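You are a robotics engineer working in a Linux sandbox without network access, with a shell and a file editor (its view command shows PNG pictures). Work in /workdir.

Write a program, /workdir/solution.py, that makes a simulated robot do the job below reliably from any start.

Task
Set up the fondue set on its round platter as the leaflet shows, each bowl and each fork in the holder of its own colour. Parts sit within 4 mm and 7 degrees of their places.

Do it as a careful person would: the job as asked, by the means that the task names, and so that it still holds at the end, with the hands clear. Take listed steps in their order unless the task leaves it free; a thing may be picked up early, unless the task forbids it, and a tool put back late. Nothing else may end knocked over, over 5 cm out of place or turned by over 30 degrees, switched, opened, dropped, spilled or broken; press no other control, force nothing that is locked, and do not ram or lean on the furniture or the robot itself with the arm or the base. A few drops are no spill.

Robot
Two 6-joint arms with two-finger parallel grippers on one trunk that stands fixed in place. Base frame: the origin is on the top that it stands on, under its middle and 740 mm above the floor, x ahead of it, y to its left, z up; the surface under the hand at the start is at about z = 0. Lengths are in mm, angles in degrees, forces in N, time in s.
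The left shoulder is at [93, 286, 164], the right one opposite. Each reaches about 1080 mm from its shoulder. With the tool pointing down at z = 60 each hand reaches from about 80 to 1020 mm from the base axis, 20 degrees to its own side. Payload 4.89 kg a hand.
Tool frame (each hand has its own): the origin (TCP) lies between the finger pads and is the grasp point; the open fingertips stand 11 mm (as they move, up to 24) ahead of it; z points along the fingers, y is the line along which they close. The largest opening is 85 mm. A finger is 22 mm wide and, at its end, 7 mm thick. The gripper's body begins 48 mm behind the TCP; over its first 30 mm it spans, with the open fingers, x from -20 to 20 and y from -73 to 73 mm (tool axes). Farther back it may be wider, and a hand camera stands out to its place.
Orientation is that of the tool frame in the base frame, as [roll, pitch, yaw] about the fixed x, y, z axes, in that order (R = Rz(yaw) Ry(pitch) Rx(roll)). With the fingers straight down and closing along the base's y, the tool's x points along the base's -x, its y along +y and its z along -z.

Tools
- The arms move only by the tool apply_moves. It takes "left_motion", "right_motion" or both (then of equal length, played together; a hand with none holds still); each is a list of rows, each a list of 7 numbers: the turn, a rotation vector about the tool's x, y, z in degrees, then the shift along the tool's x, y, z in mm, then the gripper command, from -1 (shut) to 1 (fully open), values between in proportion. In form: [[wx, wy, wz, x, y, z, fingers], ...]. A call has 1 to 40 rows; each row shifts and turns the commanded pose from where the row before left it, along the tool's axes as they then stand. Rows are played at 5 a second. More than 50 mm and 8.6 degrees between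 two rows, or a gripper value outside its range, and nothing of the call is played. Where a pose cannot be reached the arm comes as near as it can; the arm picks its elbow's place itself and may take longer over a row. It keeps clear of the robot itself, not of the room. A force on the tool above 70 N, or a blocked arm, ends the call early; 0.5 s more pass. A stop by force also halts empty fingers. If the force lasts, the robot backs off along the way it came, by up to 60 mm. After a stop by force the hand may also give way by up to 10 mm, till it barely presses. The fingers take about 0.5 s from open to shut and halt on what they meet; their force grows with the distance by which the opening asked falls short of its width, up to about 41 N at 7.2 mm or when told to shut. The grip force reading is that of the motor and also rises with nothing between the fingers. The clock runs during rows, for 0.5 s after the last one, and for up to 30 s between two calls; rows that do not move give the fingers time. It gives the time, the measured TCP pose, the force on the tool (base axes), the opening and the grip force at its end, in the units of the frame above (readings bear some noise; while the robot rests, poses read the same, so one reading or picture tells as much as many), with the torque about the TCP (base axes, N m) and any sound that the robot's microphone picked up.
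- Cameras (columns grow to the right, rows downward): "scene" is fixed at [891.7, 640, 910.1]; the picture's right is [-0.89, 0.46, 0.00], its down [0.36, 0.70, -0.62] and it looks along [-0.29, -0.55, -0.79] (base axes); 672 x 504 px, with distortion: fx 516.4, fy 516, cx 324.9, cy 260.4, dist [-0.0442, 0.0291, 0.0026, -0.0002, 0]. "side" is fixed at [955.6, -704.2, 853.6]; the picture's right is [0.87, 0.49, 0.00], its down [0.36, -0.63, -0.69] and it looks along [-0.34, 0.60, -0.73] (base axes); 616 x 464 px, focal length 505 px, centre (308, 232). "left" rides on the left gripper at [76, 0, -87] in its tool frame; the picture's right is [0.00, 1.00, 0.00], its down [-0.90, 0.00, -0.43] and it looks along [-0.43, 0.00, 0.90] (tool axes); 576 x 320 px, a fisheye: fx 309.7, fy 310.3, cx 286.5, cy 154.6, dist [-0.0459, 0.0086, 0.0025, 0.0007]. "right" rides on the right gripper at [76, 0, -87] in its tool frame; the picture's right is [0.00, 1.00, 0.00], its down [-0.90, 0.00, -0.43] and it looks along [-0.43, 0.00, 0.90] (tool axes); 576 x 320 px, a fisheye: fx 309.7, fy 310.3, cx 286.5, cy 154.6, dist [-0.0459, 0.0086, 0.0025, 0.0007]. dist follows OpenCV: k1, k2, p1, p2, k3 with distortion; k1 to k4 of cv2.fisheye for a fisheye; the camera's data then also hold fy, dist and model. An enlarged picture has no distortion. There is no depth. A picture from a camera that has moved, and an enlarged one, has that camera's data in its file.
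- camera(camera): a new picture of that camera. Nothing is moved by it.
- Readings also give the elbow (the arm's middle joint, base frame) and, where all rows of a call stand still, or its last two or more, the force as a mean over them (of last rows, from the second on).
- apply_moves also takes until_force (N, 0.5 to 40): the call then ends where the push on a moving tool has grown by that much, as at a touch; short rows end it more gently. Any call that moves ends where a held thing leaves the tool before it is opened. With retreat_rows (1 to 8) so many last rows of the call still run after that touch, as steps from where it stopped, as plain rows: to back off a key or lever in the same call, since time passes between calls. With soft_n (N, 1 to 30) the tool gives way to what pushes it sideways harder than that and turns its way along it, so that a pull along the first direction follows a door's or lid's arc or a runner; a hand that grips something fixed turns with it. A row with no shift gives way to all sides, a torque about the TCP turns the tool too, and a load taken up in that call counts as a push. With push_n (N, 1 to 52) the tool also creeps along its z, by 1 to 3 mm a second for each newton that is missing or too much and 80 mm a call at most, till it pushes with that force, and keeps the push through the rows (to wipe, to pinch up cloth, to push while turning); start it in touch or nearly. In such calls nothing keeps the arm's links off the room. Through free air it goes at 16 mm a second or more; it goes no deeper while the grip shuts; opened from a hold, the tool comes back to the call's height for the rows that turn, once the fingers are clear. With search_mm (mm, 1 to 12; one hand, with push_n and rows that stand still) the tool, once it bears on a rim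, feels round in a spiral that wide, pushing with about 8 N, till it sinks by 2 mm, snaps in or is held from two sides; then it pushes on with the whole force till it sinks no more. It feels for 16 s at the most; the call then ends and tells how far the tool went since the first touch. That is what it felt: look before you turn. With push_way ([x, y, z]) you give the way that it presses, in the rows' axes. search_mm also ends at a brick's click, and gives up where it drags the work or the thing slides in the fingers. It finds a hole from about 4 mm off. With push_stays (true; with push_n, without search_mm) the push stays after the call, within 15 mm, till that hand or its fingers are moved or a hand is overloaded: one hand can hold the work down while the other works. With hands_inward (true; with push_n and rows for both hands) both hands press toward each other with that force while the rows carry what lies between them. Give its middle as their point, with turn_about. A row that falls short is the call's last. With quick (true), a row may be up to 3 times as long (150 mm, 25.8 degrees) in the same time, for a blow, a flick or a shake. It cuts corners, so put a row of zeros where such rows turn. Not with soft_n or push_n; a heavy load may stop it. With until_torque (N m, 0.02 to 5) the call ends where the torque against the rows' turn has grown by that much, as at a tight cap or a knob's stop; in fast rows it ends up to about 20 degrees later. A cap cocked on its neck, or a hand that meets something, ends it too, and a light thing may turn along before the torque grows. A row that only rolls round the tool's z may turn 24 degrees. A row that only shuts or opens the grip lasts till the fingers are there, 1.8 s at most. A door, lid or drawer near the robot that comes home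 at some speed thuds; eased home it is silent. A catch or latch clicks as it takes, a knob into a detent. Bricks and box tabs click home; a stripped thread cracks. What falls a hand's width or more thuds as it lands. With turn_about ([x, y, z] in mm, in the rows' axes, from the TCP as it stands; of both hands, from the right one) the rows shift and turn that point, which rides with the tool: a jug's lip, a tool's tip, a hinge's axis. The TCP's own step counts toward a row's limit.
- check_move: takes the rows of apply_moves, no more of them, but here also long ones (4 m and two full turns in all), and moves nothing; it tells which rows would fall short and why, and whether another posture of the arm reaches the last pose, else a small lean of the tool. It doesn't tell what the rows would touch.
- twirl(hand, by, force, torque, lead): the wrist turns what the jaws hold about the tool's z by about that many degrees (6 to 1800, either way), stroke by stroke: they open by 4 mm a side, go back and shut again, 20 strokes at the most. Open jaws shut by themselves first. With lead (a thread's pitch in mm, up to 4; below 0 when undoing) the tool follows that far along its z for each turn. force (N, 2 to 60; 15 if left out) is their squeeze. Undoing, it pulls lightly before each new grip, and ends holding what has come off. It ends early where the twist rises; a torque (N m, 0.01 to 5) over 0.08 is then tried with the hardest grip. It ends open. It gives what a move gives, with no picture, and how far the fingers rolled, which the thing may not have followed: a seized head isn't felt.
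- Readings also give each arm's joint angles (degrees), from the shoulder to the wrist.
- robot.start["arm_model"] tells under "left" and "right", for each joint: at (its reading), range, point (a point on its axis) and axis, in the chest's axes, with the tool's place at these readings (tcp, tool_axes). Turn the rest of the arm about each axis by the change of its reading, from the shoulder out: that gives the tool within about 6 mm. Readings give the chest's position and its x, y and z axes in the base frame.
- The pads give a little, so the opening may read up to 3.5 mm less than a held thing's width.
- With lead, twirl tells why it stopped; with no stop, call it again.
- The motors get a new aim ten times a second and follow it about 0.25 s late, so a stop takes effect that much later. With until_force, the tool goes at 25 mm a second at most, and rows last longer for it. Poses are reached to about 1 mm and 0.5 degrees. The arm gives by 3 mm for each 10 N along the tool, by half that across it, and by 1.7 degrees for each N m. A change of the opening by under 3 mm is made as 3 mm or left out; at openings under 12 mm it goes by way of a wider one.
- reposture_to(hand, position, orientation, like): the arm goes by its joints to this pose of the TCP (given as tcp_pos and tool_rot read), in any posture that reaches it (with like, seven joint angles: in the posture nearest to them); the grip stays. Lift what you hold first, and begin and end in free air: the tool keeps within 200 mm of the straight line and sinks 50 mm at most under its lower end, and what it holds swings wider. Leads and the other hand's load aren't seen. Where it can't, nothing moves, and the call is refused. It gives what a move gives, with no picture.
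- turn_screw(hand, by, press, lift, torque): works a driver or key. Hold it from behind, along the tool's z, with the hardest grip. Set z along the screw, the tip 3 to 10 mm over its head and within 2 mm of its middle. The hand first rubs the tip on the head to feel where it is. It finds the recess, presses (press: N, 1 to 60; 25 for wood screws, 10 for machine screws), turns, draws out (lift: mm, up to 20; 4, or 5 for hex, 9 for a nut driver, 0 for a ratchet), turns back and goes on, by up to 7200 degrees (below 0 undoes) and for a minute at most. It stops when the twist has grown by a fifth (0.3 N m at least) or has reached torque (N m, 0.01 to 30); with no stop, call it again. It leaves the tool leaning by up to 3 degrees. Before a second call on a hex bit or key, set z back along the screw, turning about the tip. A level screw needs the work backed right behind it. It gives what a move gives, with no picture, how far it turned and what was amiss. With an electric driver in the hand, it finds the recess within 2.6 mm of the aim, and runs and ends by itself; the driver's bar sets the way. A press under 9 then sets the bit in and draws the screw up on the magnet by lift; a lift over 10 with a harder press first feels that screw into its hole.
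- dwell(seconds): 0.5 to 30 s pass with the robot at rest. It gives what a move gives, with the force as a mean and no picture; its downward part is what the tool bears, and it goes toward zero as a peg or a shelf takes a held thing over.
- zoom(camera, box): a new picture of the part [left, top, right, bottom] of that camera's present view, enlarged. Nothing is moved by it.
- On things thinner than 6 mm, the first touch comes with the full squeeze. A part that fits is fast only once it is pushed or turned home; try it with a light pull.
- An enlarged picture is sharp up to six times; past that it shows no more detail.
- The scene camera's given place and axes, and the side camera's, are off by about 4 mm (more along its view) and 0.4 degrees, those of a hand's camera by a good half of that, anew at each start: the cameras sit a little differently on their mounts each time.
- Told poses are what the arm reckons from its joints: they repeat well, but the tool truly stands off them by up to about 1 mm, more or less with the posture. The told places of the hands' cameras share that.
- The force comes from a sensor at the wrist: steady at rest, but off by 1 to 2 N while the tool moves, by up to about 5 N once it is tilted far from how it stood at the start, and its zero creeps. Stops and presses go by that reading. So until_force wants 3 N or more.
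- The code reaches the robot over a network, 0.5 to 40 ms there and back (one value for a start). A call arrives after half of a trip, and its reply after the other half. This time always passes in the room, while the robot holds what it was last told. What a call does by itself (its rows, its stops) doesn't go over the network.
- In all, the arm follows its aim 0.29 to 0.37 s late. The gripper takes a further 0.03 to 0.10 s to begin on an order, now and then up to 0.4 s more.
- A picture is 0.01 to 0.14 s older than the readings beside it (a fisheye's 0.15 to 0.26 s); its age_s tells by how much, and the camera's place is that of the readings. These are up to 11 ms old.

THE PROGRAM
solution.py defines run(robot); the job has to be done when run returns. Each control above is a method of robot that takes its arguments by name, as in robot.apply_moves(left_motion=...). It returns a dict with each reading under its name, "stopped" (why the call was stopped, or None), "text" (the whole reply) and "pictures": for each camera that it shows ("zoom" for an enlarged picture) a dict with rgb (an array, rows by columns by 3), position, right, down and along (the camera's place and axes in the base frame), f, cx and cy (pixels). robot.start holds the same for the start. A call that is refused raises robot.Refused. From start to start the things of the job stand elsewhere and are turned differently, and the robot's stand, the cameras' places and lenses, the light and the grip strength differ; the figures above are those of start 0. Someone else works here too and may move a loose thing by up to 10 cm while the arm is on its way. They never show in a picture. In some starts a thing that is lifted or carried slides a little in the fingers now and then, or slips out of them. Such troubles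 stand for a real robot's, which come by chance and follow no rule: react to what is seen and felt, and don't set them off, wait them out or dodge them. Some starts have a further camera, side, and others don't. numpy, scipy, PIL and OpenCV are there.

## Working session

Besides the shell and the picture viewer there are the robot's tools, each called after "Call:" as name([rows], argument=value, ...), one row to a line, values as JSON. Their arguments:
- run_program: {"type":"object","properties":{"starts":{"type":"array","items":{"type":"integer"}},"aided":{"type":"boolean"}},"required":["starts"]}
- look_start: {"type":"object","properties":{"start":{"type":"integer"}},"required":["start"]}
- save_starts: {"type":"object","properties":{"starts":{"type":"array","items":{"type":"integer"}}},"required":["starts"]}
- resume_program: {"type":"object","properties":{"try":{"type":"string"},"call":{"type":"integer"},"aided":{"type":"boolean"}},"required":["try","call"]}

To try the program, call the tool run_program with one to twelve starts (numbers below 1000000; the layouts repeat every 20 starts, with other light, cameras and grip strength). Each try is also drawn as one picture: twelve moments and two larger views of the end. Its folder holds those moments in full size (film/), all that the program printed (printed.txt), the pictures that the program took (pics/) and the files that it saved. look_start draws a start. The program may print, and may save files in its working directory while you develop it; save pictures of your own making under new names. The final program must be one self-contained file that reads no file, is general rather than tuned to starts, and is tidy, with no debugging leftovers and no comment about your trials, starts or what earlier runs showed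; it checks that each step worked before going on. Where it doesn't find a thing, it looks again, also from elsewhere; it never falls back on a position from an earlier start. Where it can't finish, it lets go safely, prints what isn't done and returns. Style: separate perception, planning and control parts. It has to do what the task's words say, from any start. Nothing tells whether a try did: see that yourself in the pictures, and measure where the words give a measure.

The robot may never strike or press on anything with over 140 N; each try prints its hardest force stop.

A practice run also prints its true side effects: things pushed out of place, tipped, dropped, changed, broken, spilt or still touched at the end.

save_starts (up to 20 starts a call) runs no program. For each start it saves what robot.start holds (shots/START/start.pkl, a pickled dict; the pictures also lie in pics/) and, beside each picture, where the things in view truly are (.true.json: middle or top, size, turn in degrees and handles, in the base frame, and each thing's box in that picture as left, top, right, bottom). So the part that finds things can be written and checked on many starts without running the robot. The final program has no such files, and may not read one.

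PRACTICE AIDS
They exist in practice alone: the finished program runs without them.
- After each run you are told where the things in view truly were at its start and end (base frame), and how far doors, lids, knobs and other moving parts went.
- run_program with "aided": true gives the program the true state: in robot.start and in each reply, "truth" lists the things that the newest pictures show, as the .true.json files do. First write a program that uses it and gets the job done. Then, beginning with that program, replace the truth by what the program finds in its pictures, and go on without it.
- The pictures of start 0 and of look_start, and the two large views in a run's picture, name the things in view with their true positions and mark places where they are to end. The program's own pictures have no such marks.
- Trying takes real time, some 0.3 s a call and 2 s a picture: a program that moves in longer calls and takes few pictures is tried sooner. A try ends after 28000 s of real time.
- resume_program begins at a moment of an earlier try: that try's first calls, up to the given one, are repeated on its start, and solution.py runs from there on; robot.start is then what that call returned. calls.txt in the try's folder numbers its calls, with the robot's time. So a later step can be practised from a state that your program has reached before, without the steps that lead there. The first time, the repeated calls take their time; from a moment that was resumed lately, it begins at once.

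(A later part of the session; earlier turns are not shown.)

```bash
cd /workdir && cat src/3_perception.py
```

```text
# =============================================================================
# Perception: pictures, and fitting the shapes to them
# =============================================================================

def edge_field(image):
    """Thin edge ridges as (cos, sin) of twice their normal's angle, of strength 0 to 1."""
    across, along = (cv2.Sobel(image, cv2.CV_32F, *order) / 8 for order in ((1, 0), (0, 1)))
    xx, yy, xy = (across * across).sum(2), (along * along).sum(2), (across * along).sum(2)
    peak = cv2.dilate(np.sqrt(xx + yy), np.ones((3, 3), np.uint8)) + 1e-3
    weight = np.sqrt(xx + yy) / (peak ** 2 * (peak + 6))
    return np.dstack([(xx - yy) * weight, 2 * xy * weight])


def sample(image, pixels):
    """The image at an array of (column, row) pixels; zero outside it."""
    grid = np.asarray(pixels, np.float32).reshape(-1, pixels.shape[-2], 2)
    values = cv2.remap(image, grid, None, cv2.INTER_LINEAR, borderMode=cv2.BORDER_CONSTANT)
    return values.reshape(pixels.shape[:-1] + image.shape[2:])


def camera_pose(picture):
    u, _, vt = np.linalg.svd(np.array([picture[k] for k in ("right", "down", "along")], float).T)
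    return frame(picture["position"], u @ vt)


class View:
    """An undistorted picture, with the poses of its camera and of the hand that carries it."""

    def __init__(self, picture, tool, mount, opening=None, white=(200, 200, 200)):
        self.image = cv2.GaussianBlur(np.asarray(picture["rgb"], np.float32), (0, 0), 0.9)
        self.size = np.array(self.image.shape[1::-1])
        self.focal = float(picture["f"])
        self.centre = np.array([picture["cx"], picture["cy"]], float) - 0.5
        self.tool, self.mount, self.opening, self.white = tool, mount, opening, white
        self._fields, self._paints = {}, {}

    def seen_from(self, axes):
        """The same view with its poses given in another frame."""
        twin = copy(self)
        twin.tool = inv(axes) @ self.tool
        return twin

    @property
    def camera(self):
        return self.tool @ self.mount

    @property
    def eye(self):
        return self.camera[:3, 3]

    def project(self, points):
        local = carry(inv(self.camera), points)
        return local[..., :2] / np.maximum(local[..., 2:], 1e-3) * self.focal + self.centre

    def scale(self, point):
        """Pixels for each mm at this point."""
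        return self.focal / max(carry(inv(self.camera), point)[2], 30)

    def shows(self, points):
        """Whether each point is inside the picture and not behind the fingers."""
        pixels = self.project(points)
        inside = ((pixels > 3) & (pixels < self.size - 4)).all(-1)
        if self.opening is None:
            return inside
        return inside & ~hand_blocks(carry(inv(self.tool), points), self.mount[:3, 3], self.opening)

    @cached_property
    def free(self):
        """A mask of the pixels that show the table rather than the fingers."""
        grid = np.stack(np.meshgrid(*(np.arange(2, n, 5) for n in self.size)), -1)
        rays = np.dstack([(grid - self.centre) / self.focal, np.ones(grid.shape[:2])])
        far = carry(self.mount, 300 * rays.reshape(-1, 3))
        hidden = hand_blocks(far, self.mount[:3, 3], self.opening).reshape(grid.shape[:2])
        hidden = cv2.dilate(hidden.astype(np.float32), np.ones((3, 3), np.uint8))
        return 1 - cv2.resize(hidden, tuple(self.size))

    def edges_at(self, pixels, blur):
        """The edge field at these pixels, widened to about blur pixels."""
        level = max(0, round(2 * np.log2(blur)))
        width, cell = 2 ** (level / 2), 2 ** max(0, (level - 1) // 2)
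        if level not in self._fields:
            edges = edge_field(self.image)
            if level:
                edges = cv2.GaussianBlur(edges, (0, 0), np.sqrt(width ** 2 - 1))[::cell, ::cell] * width
                edges /= np.maximum(1, norm(edges, axis=2, keepdims=True))
            self._fields[level] = np.int16(edges * 10000)
        return sample(self._fields[level], pixels / np.float32(cell)) * np.float32(1e-4)

    def paint(self, name):
        """How much each pixel has this colour, from 0 to 1."""
        if name not in self._paints:
            hue, saturation, value = cv2.split(cv2.cvtColor(self.image / np.float32(self.white), cv2.COLOR_RGB2HSV))
            shades = [np.min([(width - np.abs(wrap(hue - centre))) / 50, saturation - pale, vivid - saturation,
                              value - dim, bright - value], axis=0)
                      for centre, width, pale, vivid, dim, bright in PAINTS[name]]
            self._paints[name] = np.uint8(255 * np.clip(10 * np.max(shades, axis=0) + 0.5, 0, 1))
        return self._paints[name] / np.float32(255)


def white_of(views):
    """The colour that grey things have in these views."""
    pixels = np.concatenate([view.image[::6, ::6][view.free[::6, ::6] > 0.99] for view in views])
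    pixels = pixels[(pixels.max(1) < 245) & (pixels.max(1) > np.percentile(pixels.max(1), 40))]
    saturation = np.ptp(pixels, axis=1) / pixels.max(1)
    low, high = np.percentile(saturation, [3, 20])
    return np.median(pixels[(saturation >= low) & (saturation <= high)], axis=0)


def painted(views, rings, pose):
    """The share of these rings (colour, r, z) that the views show in their colour."""
    shares = [np.zeros(1)]
    for view, (colour, r, z) in product(views, rings):
        points = carry(pose, revolve(r, z, r / 4))
        shares.append(sample(view.paint(colour), view.project(points))[view.shows(points)])
    return float(np.concatenate(shares).mean())


class Outline:
    """The edges of a model that one view shows: points, and normals in the picture."""

    def __init__(self, view, model, pose, others=()):
        self.view = view
        solids, points, ways, plain = placed(model, pose), [], [], []
        for solid, at in solids:
            edge, way = solid.edges(carry(inv(at), view.eye))
            points.append(carry(at, edge))
            ways.append(way @ at[:3, :3].T)
            plain.append(np.full(len(edge), solid.plain))
        points, ways, plain = map(np.concatenate, (points, ways, plain))
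        seen = view.shows(points)
        points, ways, plain = points[seen], ways[seen], plain[seen]
        for index, (solid, at) in enumerate(solids + list(others)):
            behind = plain & (solid.plain and index < len(solids))
            local, eye = carry(inv(at), points), carry(inv(at), view.eye)
            seen = np.ones(len(points), bool)
            seen[behind] = ~solid.blocks(local[behind], eye, behind=True)
            seen[~behind] = ~solid.blocks(local[~behind], eye)
            points, ways, plain = points[seen], ways[seen], plain[seen]
        self.points = carry(inv(pose), points)
        way = view.project(points + 0.1 * ways) - view.project(points)
        self.normals = way[:, ::-1] * [1, -1] / (norm(way, axis=1, keepdims=True) + 1e-9)
        self.scale = view.scale(points.mean(0)) if len(points) else 1.0

    def pixels(self, poses, every=1):
        local = (inv(self.view.camera) @ poses)[:, :3].astype(np.float32)
        local = local[..., :3] @ self.points[::every].T.astype(np.float32) + local[..., 3:]
        pixels = local[:, :2] * (np.float32(self.view.focal) / np.maximum(local[:, 2:], 1))
        return pixels.transpose(0, 2, 1) + self.view.centre.astype(np.float32)

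    def match(self, poses, blur, most=120):
        """How well edges run under the outline in each pose: about 0 (none) to 1."""
        every = 1 + len(self.points) // most
        found = self.view.edges_at(self.pixels(poses, every), blur * self.scale)
        x, y = self.normals[::every].T
        wanted = np.stack([x * x - y * y, 2 * x * y], 1).astype(np.float32)
        return found.reshape(len(poses), -1) @ wanted.ravel() / len(x)

    def slopes(self, pose, pivot):
        """How far each point moves along its normal for a unit step of the pose."""
        pixels = self.pixels(nudged(pose, 0.5 * np.vstack([np.eye(6), -np.eye(6)]), pivot))
        return ((pixels[:6] - pixels[6:]) * self.normals).sum(2).T / self.scale

    def misses(self, pose, gate):
        """The distance from each point to the nearest edge along its normal, and its weight."""
        reach = max(gate * self.scale, 1.2)
        steps = np.arange(-np.ceil(reach) - 1, np.ceil(reach) + 1.1, 0.5)
        probes = self.pixels(pose[None])[0][:, None] + steps[:, None] * self.normals[:, None]
        colours = sample(self.view.image, probes)
        change, steps = norm(colours[:, 2:] - colours[:, :-2], axis=2), steps[2:-2]
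        before, here, after = change[:, :-2], change[:, 1:-1], change[:, 2:]
        merit = ((here >= after) & (here > before)) * np.sqrt(here) * np.exp(-(steps / reach) ** 2)
        best = np.arange(len(probes)), merit.argmax(1)
        before, here, after = before[best], here[best], after[best]
        finer = 0.25 * (before - after) / np.minimum(before - 2 * here + after, -1e-6)
        weight = (merit[best] > 0) * here ** 2 / (here ** 2 + 16)
        return (steps[best[1]] + np.clip(finer, -0.5, 0.5)) / self.scale, weight


@dataclass
class Fit:
    pose: np.ndarray
    score: float = 0.0
    scores: list = field(default_factory=list)
    paint: float = 0.0

    @property
    def merit(self):
        return self.score + 0.6 * self.paint


def outlines(views, model, pose, others):
    found = [Outline(view, model, pose, others) for view in views]
    return [outline for outline in found if len(outline.points) >= 15]


def rate(views, model, pose, others=(), blur=0.4):
    """How well the views bear out the model in this pose."""
    seen = outlines(views, model, pose, others)
    scores = [float(outline.match(pose[None], blur, 1000)[0]) for outline in seen]
    weights = [len(outline.points) for outline in seen]
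    return Fit(pose, np.average(scores, weights=weights) if seen else 0.0, scores)


def search(seen, pose, pivot, spread, count):
    """The step within the spread that matches best, by sampling from coarse to fine."""
    random = np.random.default_rng(0)
    weights = np.array([len(outline.points) for outline in seen], float)
    slopes = np.vstack([outline.slopes(pose, pivot) for outline in seen])
    stiffness = slopes.T @ slopes / len(slopes)
    steps = random.uniform(-1, 1, (count, 6)) * spread
    steps[:count // 4] *= random.uniform(0, 1, (count // 4, 1))
    pixel = 1 / max(outline.scale for outline in seen)
    coarse = np.clip(np.sqrt(np.diag(stiffness) @ spread ** 2) / 8, 0.8, 6.0)
    for blur in np.geomspace(max(coarse, pixel), max(0.35, 0.7 * pixel), 7):
        poses = nudged(pose, steps, pivot)
        scores = weights @ [outline.match(poses, blur) for outline in seen] / weights.sum()
        order = np.argsort(0.02 * ((steps / spread) ** 2).sum(1) - scores)
        best = steps[order[:40]]
        scatter = inv(stiffness / (0.5 * blur) ** 2 + np.diag(9 / spread ** 2))
        noise = random.standard_normal((1200, 6)) @ np.linalg.cholesky(scatter).T
        steps = np.vstack([best, np.clip(np.repeat(best, 30, 0) + noise, -spread, spread)])
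    return best[0]


def fit(views, model, pose, spread, others=(), pivot=(0, 0, 0), axes=np.eye(4), count=5000):
    """Finds the model near the pose.

    spread: how far it may be shifted along and turned about the three axes (those
    of the frame axes); pivot: the model's point about which it turns.
    """
    spread = np.maximum(np.array(spread, float), 1e-3)
    moved = [view.seen_from(axes) for view in views]
    start, others = inv(axes) @ pose, placed(others, inv(axes))
    pivot = carry(start, pivot)
    seen = outlines(moved, model, start, others)
    if not seen:
        return Fit(pose)
    step = search(seen, start, pivot, spread, count)
    for gates in ((0.9, 0.7), (0.6, 0.5, 0.5)):
        seen = outlines(moved, model, nudged(start, step, pivot)[0], others)
        for gate in gates:
            now = nudged(start, step, pivot)[0]
            stiffness, pull = np.diag(9 / spread ** 2), -9 * step / spread ** 2
            for outline in seen:
                slopes = outline.slopes(now, pivot + step[:3])
                miss, weight = outline.misses(now, gate)
                noise = 0.3 + 0.7 / outline.scale
                weight = weight / (1 + (miss / (0.5 * gate + 0.3 / outline.scale)) ** 2) / noise ** 2
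                stiffness = stiffness + slopes.T @ (slopes * weight[:, None])
                pull = pull + slopes.T @ (weight * miss)
            step = step + np.linalg.solve(stiffness, pull)
    found = rate(moved, model, nudged(start, step, pivot)[0], others)
    return Fit(axes @ found.pose, found.score, found.scores)


class Overview:
    """A stretch of the table as several views from above show it, laid onto level planes."""
    CELL = 1.25

    def __init__(self, views, low=(230, -600), high=(820, 600)):
        self.views, self.low = views, np.array(low, float)
        self.size = tuple(int(n) for n in np.subtract(high, low) / self.CELL)
        self._edges = {}

    def _merge(self, images, z, treat=lambda layer: layer):
        """The sum of the images laid onto the plane at z, and how many show each place."""
        plane = np.array([[self.CELL, 0, self.low[0]], [0, self.CELL, self.low[1]], [0, 0, z], [0, 0, 1]])
        total = count = 0
        for view, image in zip(self.views, images):
            lens = np.array([[view.focal, 0, view.centre[0]], [0, view.focal, view.centre[1]], [0, 0, 1]])
            layer, free = (cv2.warpPerspective(each, lens @ inv(view.camera)[:3] @ plane, self.size,
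                                               flags=cv2.INTER_LINEAR | cv2.WARP_INVERSE_MAP)
                           for each in (image, view.free))
            free = cv2.erode(free, np.ones((5, 5), np.uint8))
            total, count = total + np.atleast_3d(treat(layer)) * free[..., None], count + free
        return total, count

    def _ring(self, radii, slack):
        half = int((max(radii) + 2 * slack) / self.CELL) + 1
        x, y = np.meshgrid(*[np.arange(-half, half + 1, dtype=np.float32) * self.CELL] * 2)
        r = np.hypot(x, y) + 1e-3
        ring = sum(np.exp(-0.5 * ((r - radius) / slack) ** 2) / radius for radius in radii)
        return ring / ring.sum(), x / r, y / r

    @staticmethod
    def _filter(image, kernel):
        return cv2.filter2D(image, -1, kernel, borderType=cv2.BORDER_CONSTANT)

    def rims(self, radii, z, slack=2.0):
        """For each place, how well edges match circles of these radii round it at height z."""
        if z not in self._edges:
            self._edges = dict(list(self._edges.items())[-1:])
            self._edges[z] = self._merge([view.image for view in self.views], z, edge_field)
        edges, count = self._edges[z]
        ring, x, y = self._ring(radii, slack)
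        votes = self._filter(edges[..., 0], ring * (x * x - y * y)) + self._filter(edges[..., 1], ring * 2 * x * y)
        return votes / np.maximum(self._filter(count, ring), 1.3)

    def paint(self, rings, support):
        """For each place, how well colours match these rings (colour, r, z) round it."""
        votes = 0
        for colour, r, z in rings:
            total, count = self._merge([view.paint(colour) for view in self.views], support + z)
            ring = self._ring([r], 1.2)[0]
            votes = votes + self._filter(total[..., 0], ring) / np.maximum(self._filter(count, ring), 1.3)
        return votes / len(rings)

    def bars(self, colour, length, z):
        """For each place, how well it is the middle of a narrow bar of this colour, lying at height z."""
        total, count = self._merge([view.paint(colour) for view in self.views], z)
        shares = total[..., 0] / np.maximum(count, 1.3)
        half = int((length / 2 + 16) / self.CELL)
        x, y = np.meshgrid(*[np.arange(-half, half + 1) * self.CELL] * 2)
        votes = []
        for angle in np.radians(np.arange(0, 180, 12)):
            along, across = np.abs([x * np.cos(angle) + y * np.sin(angle), y * np.cos(angle) - x * np.sin(angle)])
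            core, flanks = ((along < length / 2) & (np.abs(across - offset) < 3) for offset in (0, 14))
            votes.append(self._filter(shares, core / core.sum() - flanks / flanks.sum()))
        return np.max(votes, axis=0)

    def value(self, votes, points):
        return sample(votes, (points[..., :2] - self.low) / self.CELL)

    def peaks(self, votes, gap):
        """The places of the best votes, best first and at least gap apart."""
        votes = votes.copy()
        for _ in range(40):
            row, column = np.unravel_index(votes.argmax(), votes.shape)
            if votes[row, column] < 0.15:
                return
            yield self.low + self.CELL * np.array([column, row])
            cv2.circle(votes, (int(column), int(row)), int(gap / self.CELL), 0, -1)


def find_platter(overview):
    """The platter's pose, from its round edge and the pattern of its holders."""
    votes = overview.rims([PLATTER_RADIUS], PLATTER_TOP, 3) + overview.rims([31.3], PLATTER_TOP + 6, 2.5)
    holders = [(overview.rims([27.3], PLATTER_TOP + 6, 2.5), RING_PLACES),
               (overview.rims([7], PLATTER_TOP + 12, 2.5), SOCKET_PLACES)]
    fits = []
    for centre in islice(overview.peaks(votes, 30), 2):
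        poses = np.array([shift(*centre) @ turn(z=angle) for angle in range(360)])
        merit = sum(overview.value(rims, (poses[:, None] @ places)[..., 3]).mean(1) for rims, places in holders)
        fits.append(fit(overview.views, PLATTER, poses[merit.argmax()], (8, 8, 0, 0, 0, 4)))
    best = max(fits, key=lambda found: found.score, default=None)
    return best.pose if best and best.score > 0.18 else None


def find_parts(overview, kind, paint, allowed, supports, most=3):
    """Fits of a part that stands at one of these heights, at the places where the overview suggests it."""
    votes = np.max([overview.paint(paint, z) + (overview.rims(kind.rims, z + kind.height) * 2 if kind.rims else 0)
                    for z in supports], axis=0)
    low, high = min(supports), max(supports)
    model = CAP if kind.model is FORK else kind.model
    leans = (0,) if kind.stand else (0, 35 if kind.radius < 30 else 9)
    rise, spin, pivot = (high - low) / 2 + 4, 10 if kind.period else 0, (0, 0, paint[-1][2])
    fits = []
    for centre in islice(filter(allowed, overview.peaks(votes, 18)), most):
        pose = shift(*centre, (low + high) / 2 + 2)
        if kind.period:
            pose = best_turn(overview.views, kind.model, shift(*centre, high), kind.period)
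        found = max((fit(overview.views, model, pose, (7, 7, rise, lean, lean, spin), pivot=pivot) for lean in leans),
                    key=lambda found: found.score - 0.03 * (tilt(found.pose) > 0.1))
        found.paint = painted(overview.views, paint, found.pose)
        fits.append(found)
    return fits


def find_near(views, kind, paint, pose, others):
    """Fits of a part at this pose and close to it."""
    spin = 5 * bool(kind.period)
    fits = [fit(views, kind.model, pose, spread, others, (0, 0, kind.depth / 2), count=9000)
            for spread in ((2, 2, 1, 8, 8, spin), (6, 6, 8, 10, 10, spin))]
    for found in fits:
        found.paint = painted(views, paint, found.pose)
    return fits


def find_lying(overview, kind, paint, allowed, others, most=3):
    """Fits of a rod that lies on its side, level or propped on something."""
    views, middle, length = overview.views, np.mean(kind.bar), np.ptp(kind.bar)
    heights = [support + kind.radius for support in (0, MAT_TOP, PLATTER_TOP + 3)]
    layers = [overview.bars(paint[0][0], length, z) for z in heights]
    rings = [(paint[0][0], 2, z) for z in np.linspace(*kind.bar, 6)[1:-1]]

    def best_slope(level):
        poses = np.array([level @ turn(z=yaw) @ turn(y=90 + slope) @ shift(z=-middle)
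                          for yaw, slope in product((-3, 0, 3), range(-18, 19, 6))])
        seen = outlines(views, kind.model, poses[len(poses) // 2], ())
        scores = sum((outline.match(poses, 2.5) for outline in seen), np.zeros(len(poses))) / (len(seen) + 1)
        return Fit(poses[scores.argmax()], scores.max())

    fits = []
    for centre in islice(filter(allowed, overview.peaks(np.max(layers, axis=0), 25)), most):
        z = heights[np.argmax([overview.value(layer, centre[None]) for layer in layers])]
        guesses = [best_slope(shift(*centre, z) @ turn(z=angle)) for angle in range(0, 360, 9)]
        for guess in sorted(guesses, key=lambda guess: -guess.score)[:3]:
            fits.append(fit(views, kind.model, guess.pose, (12, 6, 10, 5, 8, 0), others, (0, 0, middle), guess.pose))
            fits[-1].paint = painted(views, rings, fits[-1].pose)
    return fits


def close_fit(views, kind, pose, others):
    """A loose part's pose from close views; one that stands level is set square on its support."""
    pivot, spin = (0, 0, kind.paint[-1][2]), 8 * bool(kind.period)
    lean = 9 if kind.stand else 20 if kind.radius < 30 else 6
    found = fit(views, kind.shown(pose), pose, (8, 8, 8, lean, lean, spin), others, pivot, pose, 9000)
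    if tilt(found.pose) > 3 or kind.model is FORK:
        return found
    x, y, z = carry(found.pose, pivot) - pivot
    support = min((0, MAT_TOP + bool(kind.stand), PLATTER_TOP), key=lambda height: abs(height - z))
    z, rise = (support, 0) if abs(support - z) < 2.5 else (z, 2)
    level = shift(x, y, z) @ turn(z=heading(found.pose))
    return fit(views, kind.shown(pose), level, (2, 2, rise, 0, 0, spin / 4), others, pivot, count=500)


def swung_fork(view, held):
    """A held fork's pose in the tool frame, swung between the pads to where its neck shows."""
    swings = np.outer(np.arange(-12, 12, 0.1), [0, 0, 0, *view.tool[:3, 1]])
    poses = nudged(view.tool @ held, swings, carry(view.tool, (0, 0, 10)))
    for neck in outlines([view], NECK, view.tool @ held, ()):
        scores = neck.match(poses, 0.4)
        trace("  held fork", (inv(view.tool) @ poses[scores.argmax()] - held)[:3, 3], scores.max())
        if scores.max() > 0.25:
            return inv(view.tool) @ poses[scores.argmax()]
    return held


def held_pose(views, kind, held):
    """A held part's pose in the tool frame: about as it was, or else slid and turned between the pads."""
    tool, pivot = views[0].tool, carry(inv(held), (0, 0, 12))
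    spreads = (((1.5, 3, 1.5, 2, 1, 1.5), (6, 3, 14, 4, 12, 3)) if kind.wall else
               ((1.5, 3, 1.5, 0.5, 3 if kind.stand else 1, 0), (6, 3, 14, 1, 12, 0)))
    still, slid = (fit(views, kind.model, tool @ held, spread, (), pivot, tool) for spread in spreads)
    trace("  held", *[x for f in (still, slid) for x in (carry(inv(tool) @ f.pose, pivot) - (0, 0, 12), rotation_vector(inv(tool) @ f.pose @ inv(held)), f.score)])
    return inv(tool) @ (slid if slid.score > still.score + 0.04 else still).pose


def seated_fit(view, kind, paint, seat, others):
    """The fit of a part that the view shows in its seat; None if it is not there or sits askew."""
    spin = 5 * bool(kind.period)
    if kind.lean:
        seated = fit([view], kind.model, seat, (3.5, 3.5, 1, 9, 9, 0), others, (0, 0, kind.depth / 2), count=9000)
        askew = tilt(seated.pose) > kind.slant
    else:
        seated, free = (fit([view], kind.model, seat, spread, others, (0, 0, paint[-1][2]))
                        for spread in ((3.5, 3.5, 1, 0, 0, spin), (7, 7, 9, 12, 12, spin)))
        trace("  free", pt(inv(seat) @ free.pose), free.score)
        askew = free.score > seated.score + 0.12
    share = painted([view], paint, seated.pose)
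    trace("  verify", pt(inv(seat) @ seated.pose), seated.score, share)
    return seated if seated.score > 0.22 and share > 0.4 and not askew else None


def best_turn(views, model, pose, period):
    """The turn about its own axis at which a part's handles or eyes match best."""
    return max((pose @ turn(z=angle) for angle in np.arange(0, period, 4)),
               key=lambda turned: rate(views, model, turned, blur=2.0).score)


def find_leaflet(views, platter):
    """The leaflet's pose on its stand, looked for between the platter and the robot."""
    guesses = [shift(platter[0, 3] - back, platter[1, 3] + aside)
               for back, aside in product((100, 220), (-300, -150, 0, 150, 300))]
    best = max((fit(views, LEAFLET, guess, (70, 90, 0, 0, 0, 25)) for guess in guesses),
               key=lambda found: found.score * len(found.scores) ** 0.5)
    return best if best.score > 0.2 else None


def holder_colours(views, platter, places, r, z):
    """The colour of the holder at each of these places, each colour being used once."""
    shares = [[painted(views, [(colour, r, z)], platter @ at) for colour in COLOURS] for at in places]
    return [COLOURS[index] for index in linear_sum_assignment(shares, maximize=True)[1]]


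def hand_eye(views, platter):
    """Corrects a hand camera's mount so that its views agree on one platter pose."""
    marks = np.array([carry(at, (0, 0, solid.height)) for solid, at in PLATTER[1:]])
    pivot, sightings = platter[:3, 3], []
    for view in views:
        found = fit([view], PLATTER, platter, (10, 10, 7, 1.5, 1.5, 2.5), pivot=(0, 0, 40), count=12000)
        shown = view.shows(carry(found.pose, marks))
        if found.score > 0.25 and shown.sum() >= 5:
            sightings.append((view, marks[shown], view.project(carry(found.pose, marks[shown]))))
    if len(sightings) < len(views) - 1:
        return None
    told = views[0].mount

    def unpack(x):
        return (told @ nudged(np.eye(4), x[:6], np.zeros(3))[0],
                nudged(platter, [x[6], x[7], 0, 0, 0, x[8]], pivot)[0])

    def errors(x):
        mount, pose = unpack(x)
        misses = [0.1 * x[:6] / [3, 3, 3, 0.5, 0.5, 0.5]]
        for view, points, pixels in sightings:
            view.mount = mount
            misses.append((view.project(carry(pose, points)) - pixels).ravel() / view.scale(pivot))
        return np.concatenate(misses)

    solution = least_squares(errors, np.zeros(9), loss="soft_l1", f_scale=0.3)
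    return unpack(solution.x) if np.percentile(np.abs(solution.fun), 90) < 0.8 else None
```

```bash
cd /workdir && cat src/4_planning.py src/5_scene.py src/6_control.py
```

```text
# =============================================================================
# Planning: room for the arm, grips and ways
# =============================================================================

APPROACH, RELEASE = 16.0, 8.0   # how much wider than a part the fingers open to take it and to let it go
HOVER = 18.0                    # how high over its holder a part is looked at
CRUISE = 80.0                   # the height of loose things, which may have been moved into the way
TOUCHING = 1000.0               # the cost of a pose in which the hand would touch something


def camera_at(x, y, z, yaw=0.0, pitch=CAMERA_PITCH):
    """The tool pose that puts the hand's camera at this place; by default it looks straight down."""
    return shift(x, y, z) @ turn(z=yaw) @ DOWN @ turn(y=pitch) @ frame(-CAMERA_PLACE)


def surroundings(kind, pose, margin):
    """Points that enclose a part, to aim a picture at."""
    reach = kind.radius * (1.25 if kind.period else 1) + margin
    return carry(pose, np.vstack([revolve(reach, z, reach / 2) for z in (0, kind.height)]))


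def box_points(low, high, spacing):
    return np.stack(np.meshgrid(*(segment(a, b, spacing) for a, b in zip(low, high))), -1).reshape(-1, 3)


@lru_cache(maxsize=None)
def hand_points(opening):
    """Points on the front faces and the long edges of the hand."""
    points = []
    for low, high in hand_boxes(min(opening, WIDEST)):
        grid = box_points(low, high, 4 if high[2] > -45 else 8)
        points.append(grid[(grid[:, 2] == high[2]) | ((grid == low) | (grid == high))[:, :2].all(1)])
    return np.concatenate(points)


def hand_bulk(tool, opening):
    """Points that fill the hand and the wrist behind it, for the other hand to keep off."""
    boxes = [*hand_boxes(opening), ((-48, -48, -290), (48, 48, -150))]
    return carry(tool, np.concatenate([box_points(low, high, 4) for low, high in boxes]))


class Limb:
    """The links of one arm: where they stand for a pose of the tool, and what it can reach."""
    UPPER, FORE, SHOULDER_HEIGHT, THICKNESS = 425.0, 392.0, 164.0, 38.0
    BALL = np.concatenate([revolve(48 * np.sin(a), -48 * np.cos(a), 18) for a in np.linspace(0, 1.6, 5)])

    def __init__(self, base):
        self.base = np.array(base, float)
        self.side = np.sign(self.base[1])
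        self.obstacle = np.zeros((0, 3))    # points that the upper arm has to keep off

    def bearing(self, pose):
        """The direction in which the arm reaches out to this pose."""
        x, y = pose[:2, 3] - self.base
        return np.degrees(np.arctan2(y, x))

    def wrist_turn(self, pose):
        """The tool's heading against the arm's; the wrist cannot pass through a half turn."""
        return wrap(heading(pose) - self.bearing(pose))

    def way(self, start, goal, stride, swing):
        """Poses along the straight line to the goal, turning the way that the wrist allows."""
        first, last = (self.bearing(pose) + self.wrist_turn(pose) for pose in (start, goal))
        lean = turn(z=-first) @ frame(axes=start[:3, :3])
        change = rotation_vector(inv(lean) @ turn(z=-last) @ goal)
        offset = goal[:3, 3] - start[:3, 3]
        count = max(1, int(np.ceil(max(norm(offset) / stride, (abs(last - first) + norm(change)) / swing))))
        return [frame(start[:3, 3] + t * offset) @ turn(z=first + t * (last - first)) @ lean @ turn(*t * change)
                for t in np.arange(1, count + 1) / count]

    def _wrist(self, tool):
        """The wrist's two joints behind the tool, and the axes of the plane in which the arm bends."""
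        centre = carry(tool, (0, 0, -242))
        x, y = centre[:2] - self.base
        angle = np.arctan2(y, x) + self.side * np.arcsin(133 / max(np.hypot(x, y), 134))
        ahead, across = np.array([np.cos(angle), np.sin(angle), 0]), np.array([-np.sin(angle), np.cos(angle), 0])
        outward = np.cross(tool[:3, 2], across)
        return centre, centre - 100 * outward / max(norm(outward), 1e-6), ahead, self.side * across

    def spare(self, tool):
        """The room left before the arm is stretched out or its upper part meets the obstacle."""
        _, joint, ahead, outside = self._wrist(tool)
        shoulder = np.append(self.base, self.SHOULDER_HEIGHT) - 138 * outside
        out, up = (joint - shoulder) @ ahead, joint[2] - shoulder[2]
        span = np.hypot(out, up)
        bend = (self.UPPER ** 2 + span ** 2 - self.FORE ** 2) / (2 * self.UPPER * span)
        rise = np.arctan2(up, out) + np.arccos(np.clip(bend, -1, 1))
        gaps = norm(np.cross(self.obstacle - shoulder, np.cos(rise) * ahead + [0, 0, np.sin(rise)]), axis=1)
        return min(self.UPPER + self.FORE - 9 - span, gaps.min(initial=np.inf) - self.THICKNESS)

    def strain(self, tool):
        """A cost for coming near the arm's limits; infinite beyond them."""
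        spare, twist = self.spare(tool), self.wrist_turn(tool)
        if spare < 0 or abs(twist) > 148:
            return np.inf
        return (max(0.0, 20 - spare) / 2.5) ** 2 + (twist / 120) ** 2

    def points(self, tool, opening):
        """Points on the underside of the hand and the wrist."""
        centre, joint, _, outside = self._wrist(tool)
        spine = np.vstack([segment(centre, joint, 30), segment(joint - 20 * outside, joint + 150 * outside, 30)])
        return np.vstack([carry(tool, hand_points(round(opening))), (spine[:, None] + self.BALL).reshape(-1, 3)])


class Terrain:
    """The height of everything on the table, grown by several margins."""
    CELL, LOW, SIZE = 2.0, np.array([0.0, -900.0]), np.array([550, 900])
    PENALTIES = {1: TOUCHING, 4: 30.0, 8: 8.0, 14: 2.0}
    TRAVEL = 22

    def __init__(self, points):
        heights = np.full(self.SIZE, -100, np.float32)
        np.maximum.at(heights, self._cells(points), points[:, 2])
        self.levels = {}
        for margin in (*self.PENALTIES, self.TRAVEL):
            size = 2 * int(margin / self.CELL) + 1
            disc = cv2.getStructuringElement(cv2.MORPH_ELLIPSE, (size, size))
            self.levels[margin] = cv2.dilate(heights, disc) + margin

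    def _cells(self, points):
        return tuple(np.clip((points[:, :2] - self.LOW) / self.CELL, 0, self.SIZE - 1).astype(int).T)

    def crowding(self, points):
        """A cost for coming near things or the table."""
        cells = self._cells(points)
        counts = [(self.levels[margin][cells] > points[:, 2]).sum() for margin in self.PENALTIES]
        return (sum(penalty * (1 + count / 100) for penalty, count in zip(self.PENALTIES.values(), counts) if count)
                + TOUCHING * (points[:, 2].min() < 0.5))

    def lift(self, points, margin=TRAVEL, lowest=MAT_TOP):
        """How much higher the points have to be to pass over everything."""
        floor = np.maximum(self.levels[margin][self._cells(points)], lowest + margin)
        return max(0.0, float((floor - points[:, 2]).max()))


def route(terrain, limb, start, goal, opening, load):
    """Poses that lead up from the start, over or round what is in the way, and down to the goal."""
    def profile(corners):
        poses = [start] + [pose for a, b in zip(corners, corners[1:]) for pose in limb.way(a, b, 20, 7)]
        lifts = [terrain.lift(np.vstack([limb.points(pose, opening), carry(pose, load)]), lowest=CRUISE)
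                 for pose in poses]
        need = np.pad([pose[2, 3] for pose in poses] + np.array(lifts), 1, "edge")
        need = np.max([need[:-2], need[1:-1], need[2:]], axis=0)
        need = np.minimum(np.maximum.accumulate(need), np.maximum.accumulate(need[::-1])[::-1])
        poses = [shift(z=z - pose[2, 3]) @ pose for z, pose in zip(need, poses)]
        short = max(0.0, min(limb.spare(start), limb.spare(goal), 16) - 1 - min(map(limb.spare, poses)))
        return 20 * len(poses) + 3 * need.max() + 200 * short, short, poses

    ways = [profile([start, goal])]
    if ways[0][1] or max(pose[2, 3] for pose in ways[0][2]) > max(start[2, 3], goal[2, 3]) + 110:
        line = limb.way(start, goal, 20, 7)
        along = np.arctan2(*(goal - start)[1::-1, 3])
        for share, aside in product((0.3, 0.55, 0.8), (-200, -130, -70, 70, 130, 200)):
            via = shift(-aside * np.sin(along), aside * np.cos(along)) @ line[int(share * len(line))]
            ways.append(profile([start, via, goal]))
    poses = min(ways, key=lambda way: way[0])[2]
    return [poses[0], *poses, poses[-1], goal]


def viewpoints(terrain, limb, pose, kind, hover, opening):
    """Two tool poses from which to look at a part: one off to the side, then the one over its grip."""
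    def clear(tool):
        return shift(z=terrain.lift(limb.points(tool, opening), 14)) @ tool

    hover, top = clear(hover), carry(pose, (0, 0, kind.height))
    drop = carry(hover, CAMERA_PLACE)[2] - top[2] + 40
    middle = carry(inv(hover), top)[1]
    sides = [clear(shift(-back, 0, 40) @ hover @ shift(-15, middle + side * 0.45 * drop))
             for back, side in product((0, 30, 60), (-1, 1))]
    return min(sides, key=lambda tool: tool[2, 3] + 0.3 * apart(tool, hover)
               + 0.1 * norm(tool[:2, 3] - limb.base) + 3 * limb.strain(tool)), hover


def grips(kind):
    """The tool poses, in the part's frame, by which it can be held, with a cost for each."""
    reach = finger_reach(kind.width)
    if kind.wall:
        return [(polar(kind.wall, spot, kind.tips + reach) @ turn(z=side) @ DOWN, 0.0)
                for spot, side in product(kind.spots, (90, 270))]
    bite = min(8.0, (kind.height - kind.tips) / 2)
    return [(turn(z=spot) @ shift(z=kind.tips + bite + abs(lean) / 20) @ DOWN @ turn(y=lean) @ shift(z=bite - reach),
             (lean / 7) ** 2) for spot, lean in product(kind.spots, range(-40, 41, 10))]


def cross_grips(kind):
    """Grips from above on a lying rod, with its foot on the camera's side; a skewed one swings it round."""
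    return [(shift(kind.radius - 2.2 - finger_reach(kind.width), 0, kind.waists[0]) @ turn(y=90) @ turn(z=skew),
             abs(skew) / 2) for skew in (0, -16, 16, -32, 32) if kind.stand]


def is_workable(tool):
    """Whether the hand can lean so close to the table; it can do so less to the side of its camera."""
    return tool[2, 2] < 0 and -0.72 < tool[2, 0] < 0.85 and abs(tool[2, 1]) < 0.27


def restings(kind, held):
    """How the hand can lay a fallen part down, most upright first: its slant and pose, and the tool's pose."""
    ways = []
    for slant, side in product((90,) if kind.stand else (0, 90, 180), (0, 180)):
        lying = turn(y=slant) @ shift(z=-kind.waists[0])
        lying = shift(z=-carry(lying, kind.hull)[:, 2].min()) @ lying
        ways.append((slant, lying, lying @ turn(z=side - heading(inv(held))) @ inv(held)))
    return [way for way in ways if is_workable(way[2])]


def loose_grips(kind, pose):
    """Grips at any lean across a fallen part, the fingertips above what it lies on; dearer if they right it less."""
    reach, floor = finger_reach(kind.width), carry(pose, kind.hull)[:, 2].min()
    corners = [(x, y * (kind.width / 2 + 7.5), reach) for x, y in product((-11, 11), (-1, 1))]
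    options = []
    for spot, lean, waist in product(kind.spots, range(-180, 180, 10), kind.waists):
        aim = turn(z=spot) @ shift(z=waist) @ DOWN @ turn(y=lean)
        if is_workable(pose @ aim) and (ways := restings(kind, inv(aim))):
            bites = [(aim @ shift(aside, 0, bite - reach), ways[0][0] + 2 * abs(aside) - bite)
                     for aside, bite in ((0, 8), (0, 4), (-6, 4), (6, 4), (-9, 3), (9, 3))]
            options += [bite for bite in bites if carry(pose @ bite[0], corners)[:, 2].min() > floor + 1][:1]
    return options


def squeezed(held, grip):
    """Where a part comes to lie in the tool frame when the pads close on it and square it up."""
    roll = np.degrees(np.arcsin(held[1, 2]))
    axis = np.cross(held[:3, 2], (0, 1, 0))
    squared = nudged(held, [0, 0, 0, *(-roll * axis / norm(axis))], np.zeros(3))[0]
    return shift(y=-(squared @ grip)[1, 3]) @ squared


def posture_cost(terrain, limb, tool, opening, rise):
    strain = max(limb.strain(tool), limb.strain(shift(z=rise) @ tool))
    if np.isinf(strain):
        return strain
    points = limb.points(tool, opening)
    body = points[carry(inv(tool), points)[:, 2] < -45]
    return strain + terrain.crowding(points) + TOUCHING * (body[:, 2].min() < MAT_TOP + 3)


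def choose_spin(terrain, limb, kind, seat, held):
    """The turn about its axis in which a held part is best set down, and its cost."""
    spins = np.arange(0, 360, kind.period or 15)
    costs = [posture_cost(terrain, limb, seat @ turn(z=spin) @ inv(held), kind.width + RELEASE, kind.depth + HOVER)
             for spin in spins]
    return spins[np.argmin(costs)], min(costs)


def choose_rest(terrain, limb, kind, places, held):
    """Where and how a fallen part is best laid down at one of these places: its pose, the tool's, and the cost."""
    best, ways = (None, None, np.inf), restings(kind, held)
    for (slant, lying, tool), place, yaw in product(ways, places, range(0, 360, 20)):
        at, cost = place @ turn(z=yaw), slant - ways[0][0]
        if cost < best[2]:
            cost += posture_cost(terrain, limb, at @ tool, kind.width + RELEASE, 80)
        if cost < best[2]:
            cost += terrain.crowding(carry(shift(z=2) @ at @ lying, kind.hull))
            if slant:       # it will next be taken from the opposite side
                cost += min(80, terrain.crowding(limb.points(at @ turn(z=180) @ tool, kind.width + APPROACH)))
            best = min(best, (at @ lying, at @ tool, cost), key=lambda option: option[2])
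    return best


def choose_grip(terrain, limb, kind, pose, options, planned, onward=lambda held: 0.0):
    """Of these grips, the one that leaves the hand most room, with the cost of what follows it."""
    picks = [(cost + 600 * (pose @ grip)[2, 1] ** 2 - 5 * np.array_equal(grip, planned)
              + posture_cost(terrain, limb, pose @ grip, kind.width + APPROACH, 80), index, grip)
             for index, (grip, cost) in enumerate(options)]
    best_cost, best = np.inf, None
    for cost, _, grip in sorted(picks)[:60]:
        if cost < min(best_cost, TOUCHING):
            cost += onward(inv(grip))
        if cost < best_cost:
            best_cost, best = cost, grip
    return best, best_cost


def meeting_pose(terrain, giver, taker, held, load):
    """The pose in which one hand, pointing level, holds a rod upright for the other to take from above."""
    options = []
    for x, y in product((520, 570, 620), (60, 130, 200, 270)):
        place = shift(x, y * giver.side, 230)
        tool = place @ turn(z=giver.bearing(place)) @ DOWN @ turn(y=-90)
        tool = shift(z=terrain.lift(np.vstack([giver.points(tool, WIDEST), carry(tool @ held, load)]))) @ tool
        above = shift(*tool[:2, 3], tool[2, 3] + 200) @ DOWN
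        options.append((giver.strain(tool) - min(taker.spare(above), 60) - 0.1 * x, len(options), tool))
    return min(options)[2]


def way_out(terrain, pose, hull):
    """The level shift along a lying rod that brings its foot out from under what is over it."""
    along = pose[:2, 2] / norm(pose[:2, 2])
    length = min(range(0, 130, 10), key=lambda d: terrain.lift(carry(shift(*d * along) @ pose, hull), 8) + 0.3 * d)
    return shift(*length * along)


def way_up(limb, tool, height):
    """The pose over this one at travelling height, drawn toward the shoulder as far as the arm needs."""
    inward = (limb.base - tool[:2, 3]) / norm(limb.base - tool[:2, 3])
    poses = [shift(*back * inward, max(0, height - tool[2, 3])) @ tool for back in range(0, 200, 10)]
    return max(poses, key=lambda pose: min(limb.spare(pose), 15))


def offsets(kind):
    """Sideways offsets at which to try a hole: first none, then on a widening spiral."""
    return [polar(kind.play * np.sqrt(k), 137.5 * k)[:2, 3] for k in range(5 if kind.firm else 18)]



# =============================================================================
# The scene: what is known of the parts and where they belong
# =============================================================================

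@dataclass(eq=False)
class Part:
    """A part of the set. Its seat is given in the platter's frame, and so is its pose once it is fitted."""
    sort: str
    seat: np.ndarray
    colour: str = ""
    holder: "Part" = None       # the part that it is centred on
    cover: "Part" = None        # the part that hides it or rests on it
    pose: np.ndarray = None
    fitted: bool = False
    left_at: np.ndarray = None  # where it was last let go
    stood_at: np.ndarray = None  # where a rod last stood in its stand
    missed_at: list = field(default_factory=list)

    @property
    def name(self):
        return f"{self.colour} {self.sort}".strip()

    @property
    def kind(self):
        return KINDS[self.sort]

    @property
    def paint(self):
        return [(colour or self.colour, r, z) for colour, r, z in self.kind.paint]

    @property
    def is_standing_rod(self):
        return self.kind.stand is not None and tilt(self.pose) < 20

    @property
    def has_fallen(self):
        return bool(self.kind.waists) and tilt(self.pose) > 50

    def raised(self, height):
        """Its pose when lifted: along its own axis out of a stand, else straight up."""
        return self.pose @ shift(z=height) if self.is_standing_rod else shift(z=height) @ self.pose

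    def home(self):
        """The pose in which it is set down again where it was taken from."""
        if not self.is_standing_rod:
            return self.pose
        return upright(self.pose @ shift(z=0.45 * self.kind.stand.height), self.pose[2, 3])


def parts_list(ring_colours, tube_colours):
    """The parts in the leaflet's order."""
    guard = Part("guard", shift(z=173))
    pan = Part("pan", shift(z=108), cover=guard)
    trivet = Part("trivet", shift(z=104), cover=pan)
    crown = Part("crown", shift(z=50), cover=trivet)
    cup = Part("cup", shift(z=PLATTER_TOP), cover=crown)
    tin = Part("tin", shift(z=26), holder=cup, cover=crown)
    crown.holder, pan.holder, guard.holder = cup, trivet, pan
    return ([cup, tin, crown] + [Part("leg", at @ shift(z=1), cover=trivet) for at in SOCKET_PLACES] + [trivet]
            + [Part("bowl", at, colour) for at, colour in zip(RING_PLACES, ring_colours)] + [pan, guard]
            + [Part("fork", at, colour) for at, colour in zip(TUBE_PLACES, tube_colours)])


class Scene:
    """The platter, the parts, and the other things that the hands have to keep off."""

    def __init__(self):
        self.platter, self.parts, self.stands = None, [], []
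        self.flats = []     # level places on the table, known from the round parts that stood there
        self.leaflet = self.other_hand = np.zeros((0, 3))

    def pose_of(self, part):
        return self.platter @ part.pose if part.fitted else part.pose

    def seat_of(self, part):
        """The part's seat: on the part that carries it, as near the platter's middle as its play allows."""
        offset = part.holder.pose[:2, 3] if part.holder and part.holder.fitted else np.zeros(2)
        share = max(0.0, 1 - (part.kind.play - 0.5) / (norm(offset) + 1e-6))
        return self.platter @ shift(*share * offset) @ part.seat

    def is_seated(self, part, pose):
        """Whether the part, in this pose, sits in its place."""
        kind, error = part.kind, inv(self.seat_of(part)) @ pose
        askew = abs(wrap(heading(error), kind.period)) if kind.period else 0.0
        return norm(error[:2, 3]) < 3.5 and abs(error[2, 3]) < 2.5 and tilt(error) < kind.slant and askew < 5

    def note_fitted(self, part, pose):
        part.pose, part.fitted = inv(self.platter) @ pose, True

    def note_loose(self, part, pose):
        """Notes where a loose part is, and the stand under it if it is a rod standing on a mat."""
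        part.pose, part.fitted = pose, False
        if pose is not None and part.is_standing_rod and pose[2, 3] < MAT_TOP + 7:
            part.stood_at, at = pose, upright(part.home(), MAT_TOP)
            self.stands = [each for each in self.stands if apart(each[1], at) > 19] + [(part.kind.stand, at)]

    def note_taken(self, part):
        """Notes the place that a part is lifted from as a flat one, if the part stood level on the table."""
        pose = part.pose
        if not part.kind.stand and tilt(pose) < 1 and -2 < pose[2, 3] < MAT_TOP + 2:
            self.flats = [flat for flat in self.flats if apart(flat, pose) > 30] + [frame(pose[:3, 3])]

    def assembly(self, *without):
        """The platter with the parts that sit firmly on it, as one model."""
        return PLATTER + [each for part in self.parts if part.fitted and part.sort != "fork" and part not in without
                          for each in placed(part.kind.model, part.pose)]

    def solids(self, *without):
        known = [(PLATTER, self.platter)] + [(part.kind.model, self.pose_of(part)) for part in self.parts
                                             if part.pose is not None and part not in without]
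        return [each for model, pose in known for each in placed(model, pose)]

    def terrain(self, *without, other_hand=True):
        points = [carry(at, solid.skin) for solid, at in self.solids(*without) + self.stands] + [self.leaflet]
        return Terrain(np.vstack(points + [self.other_hand] * other_hand))

    @contextmanager
    def keeping_off(self, other_hand):
        self.other_hand = other_hand
        try:
            yield
        finally:
            self.other_hand = np.zeros((0, 3))

    def is_on_platter(self, place):
        return norm(place - self.platter[:2, 3]) < PLATTER_RADIUS

    def is_vacant(self, place, part):
        """Whether the part may be at this place, for all that is known of the others."""
        for other in self.parts:
            if other is not part and other.pose is not None and not (other.fitted and other.pose[2, 3] > 100):
                axis = carry(self.pose_of(other), segment((0, 0, other.paint[0][2]), (0, 0, other.paint[-1][2]), 5))
                if norm(axis[:, :2] - place, axis=1).min() < other.kind.radius + part.kind.radius / 2:
                    return False
        return True

# =============================================================================
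# Control: moving a hand, feeling with it, taking pictures
# =============================================================================

class Mishap(Exception):
    """A step did not go as planned."""


class OutOfReach(Mishap):
    """A move was not begun because the arm has no room for it."""


class Arm:
    """One arm with its gripper and camera. All moves start from the measured pose."""

    def __init__(self, robot, side):
        self.robot, self.side = robot, side
        self.reading = robot.start
        self.sign = 1 if side == "left" else -1
        self.limb = Limb(robot.start["arm_model"][side]["point"][0][:2])
        self.asked, self.parked, self.white = WIDEST, False, (200, 200, 200)
        self.held = self.origin = None      # the held part's pose in the tool frame, and where it was taken from
        self.lens = robot.start["pictures"][side]
        self.mount = inv(self.pose) @ camera_pose(self.lens)

    def _read(self, name):
        return np.array(self.reading[f"{self.side}_{name}"], float)

    @property
    def pose(self):
        axes = Rotation.from_euler("xyz", self._read("tool_rot"), degrees=True).as_matrix()
        return frame(self._read("tcp_pos"), axes)

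    @property
    def opening(self):
        return float(self._read("grip_width"))

    def holds(self, width):
        """Whether the fingers are shut on something of this width."""
        return abs(self.opening - width + 1) < 3.5 and self.opening > self.asked + 0.8

    def _play(self, steps, **options):
        """Plays steps (turn and shift); returns why they were stopped, if they were."""
        command = float(np.clip(2 * self.asked / WIDEST - 1, -1, 1))
        rows = [[float(value) for value in step] + [command] for step in steps]
        for first in range(0, len(rows), 40):
            motion = {f"{self.side}_motion": rows[first:first + 40]}
            try:
                self.reading = self.robot.apply_moves(**motion, **options)
            except self.robot.Refused as refusal:
                raise Mishap(f"a move was refused: {refusal}") from refusal
            if self.reading["stopped"]:
                return self.reading["stopped"]
        return None

    def _steps(self, goals, stride, swing):
        steps, now = [], self.pose
        least = min(0.0, self.limb.spare(now)) - 5
        for goal in goals:
            for pose in self.limb.way(now, goal, stride, swing):
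                if self.limb.spare(pose) < least:
                    raise OutOfReach(f"the {self.side} arm has no room to get there")
                step = inv(now) @ pose
                steps.append([*rotation_vector(step), *step[:3, 3]])
                now = pose
        return steps

    def move(self, *goals, stride=30.0, swing=8.0, rest=2):
        """Goes through free air by way of these poses."""
        stop = self._play(self._steps(goals, stride, swing) + [np.zeros(6)] * rest)
        miss = norm(self.pose[:3, 3] - goals[-1][:3, 3])
        if stop or miss > 15:
            raise Mishap(f"the {self.side} hand fell short by {miss:.0f} mm ({stop})")

    def feel(self, goal, force, stride):
        """Goes toward the goal until something pushes back; tells whether it did."""
        return bool(self._play(self._steps([goal], stride, 2.0), until_force=force))

    def push(self, goal):
        """Goes a short way to the goal, giving way to what is there, and returns the force on the tool."""
        self.move(goal, stride=3, rest=4)
        return self._read("mean force")

    def probe(self, force, radius):
        """Presses down and feels round in a spiral for a hole."""
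        self._play([np.zeros(6)] * 10, push_n=force, search_mm=radius, push_way=(-self.pose[2, :3]).tolist())

    def rest(self, rows=3):
        self._play([np.zeros(6)] * rows)

    def set_fingers(self, opening, rows=3):
        self.asked = float(np.clip(opening, 0, WIDEST))
        self.rest(rows)

    def look(self, points=None):
        """An enlarged picture that takes in these points, or the middle of the view."""
        height, width = self.lens["rgb"].shape[:2]
        low, high = np.array([(width - height) / 2, 0]), np.array([(width + height) / 2, height])
        if points is not None:
            local = carry(inv(self.pose @ self.mount), points)
            aside = norm(local[:, :2], axis=1, keepdims=True) + 1e-6
            angle = np.arctan2(aside, local[:, 2:])
            pixels = local[:, :2] / aside * self.lens["f"] * angle * (1 + self.lens["dist"][0] * angle ** 2)
            pixels = np.clip(pixels + [self.lens["cx"], self.lens["cy"]], [60, 0], [width - 60, height])
            size = np.clip(np.ptp(pixels, axis=0).max(), 96, [width - 120, height])
            low = np.clip((pixels.min(0) + pixels.max(0) - size) / 2, 0, [width, height] - size)
            high = low + size
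        picture = self.robot.zoom(camera=self.side, box=[int(v) for v in (*low, *high)])["pictures"]["zoom"]
        return View(picture, self.pose, self.mount, self.opening, self.white)
```

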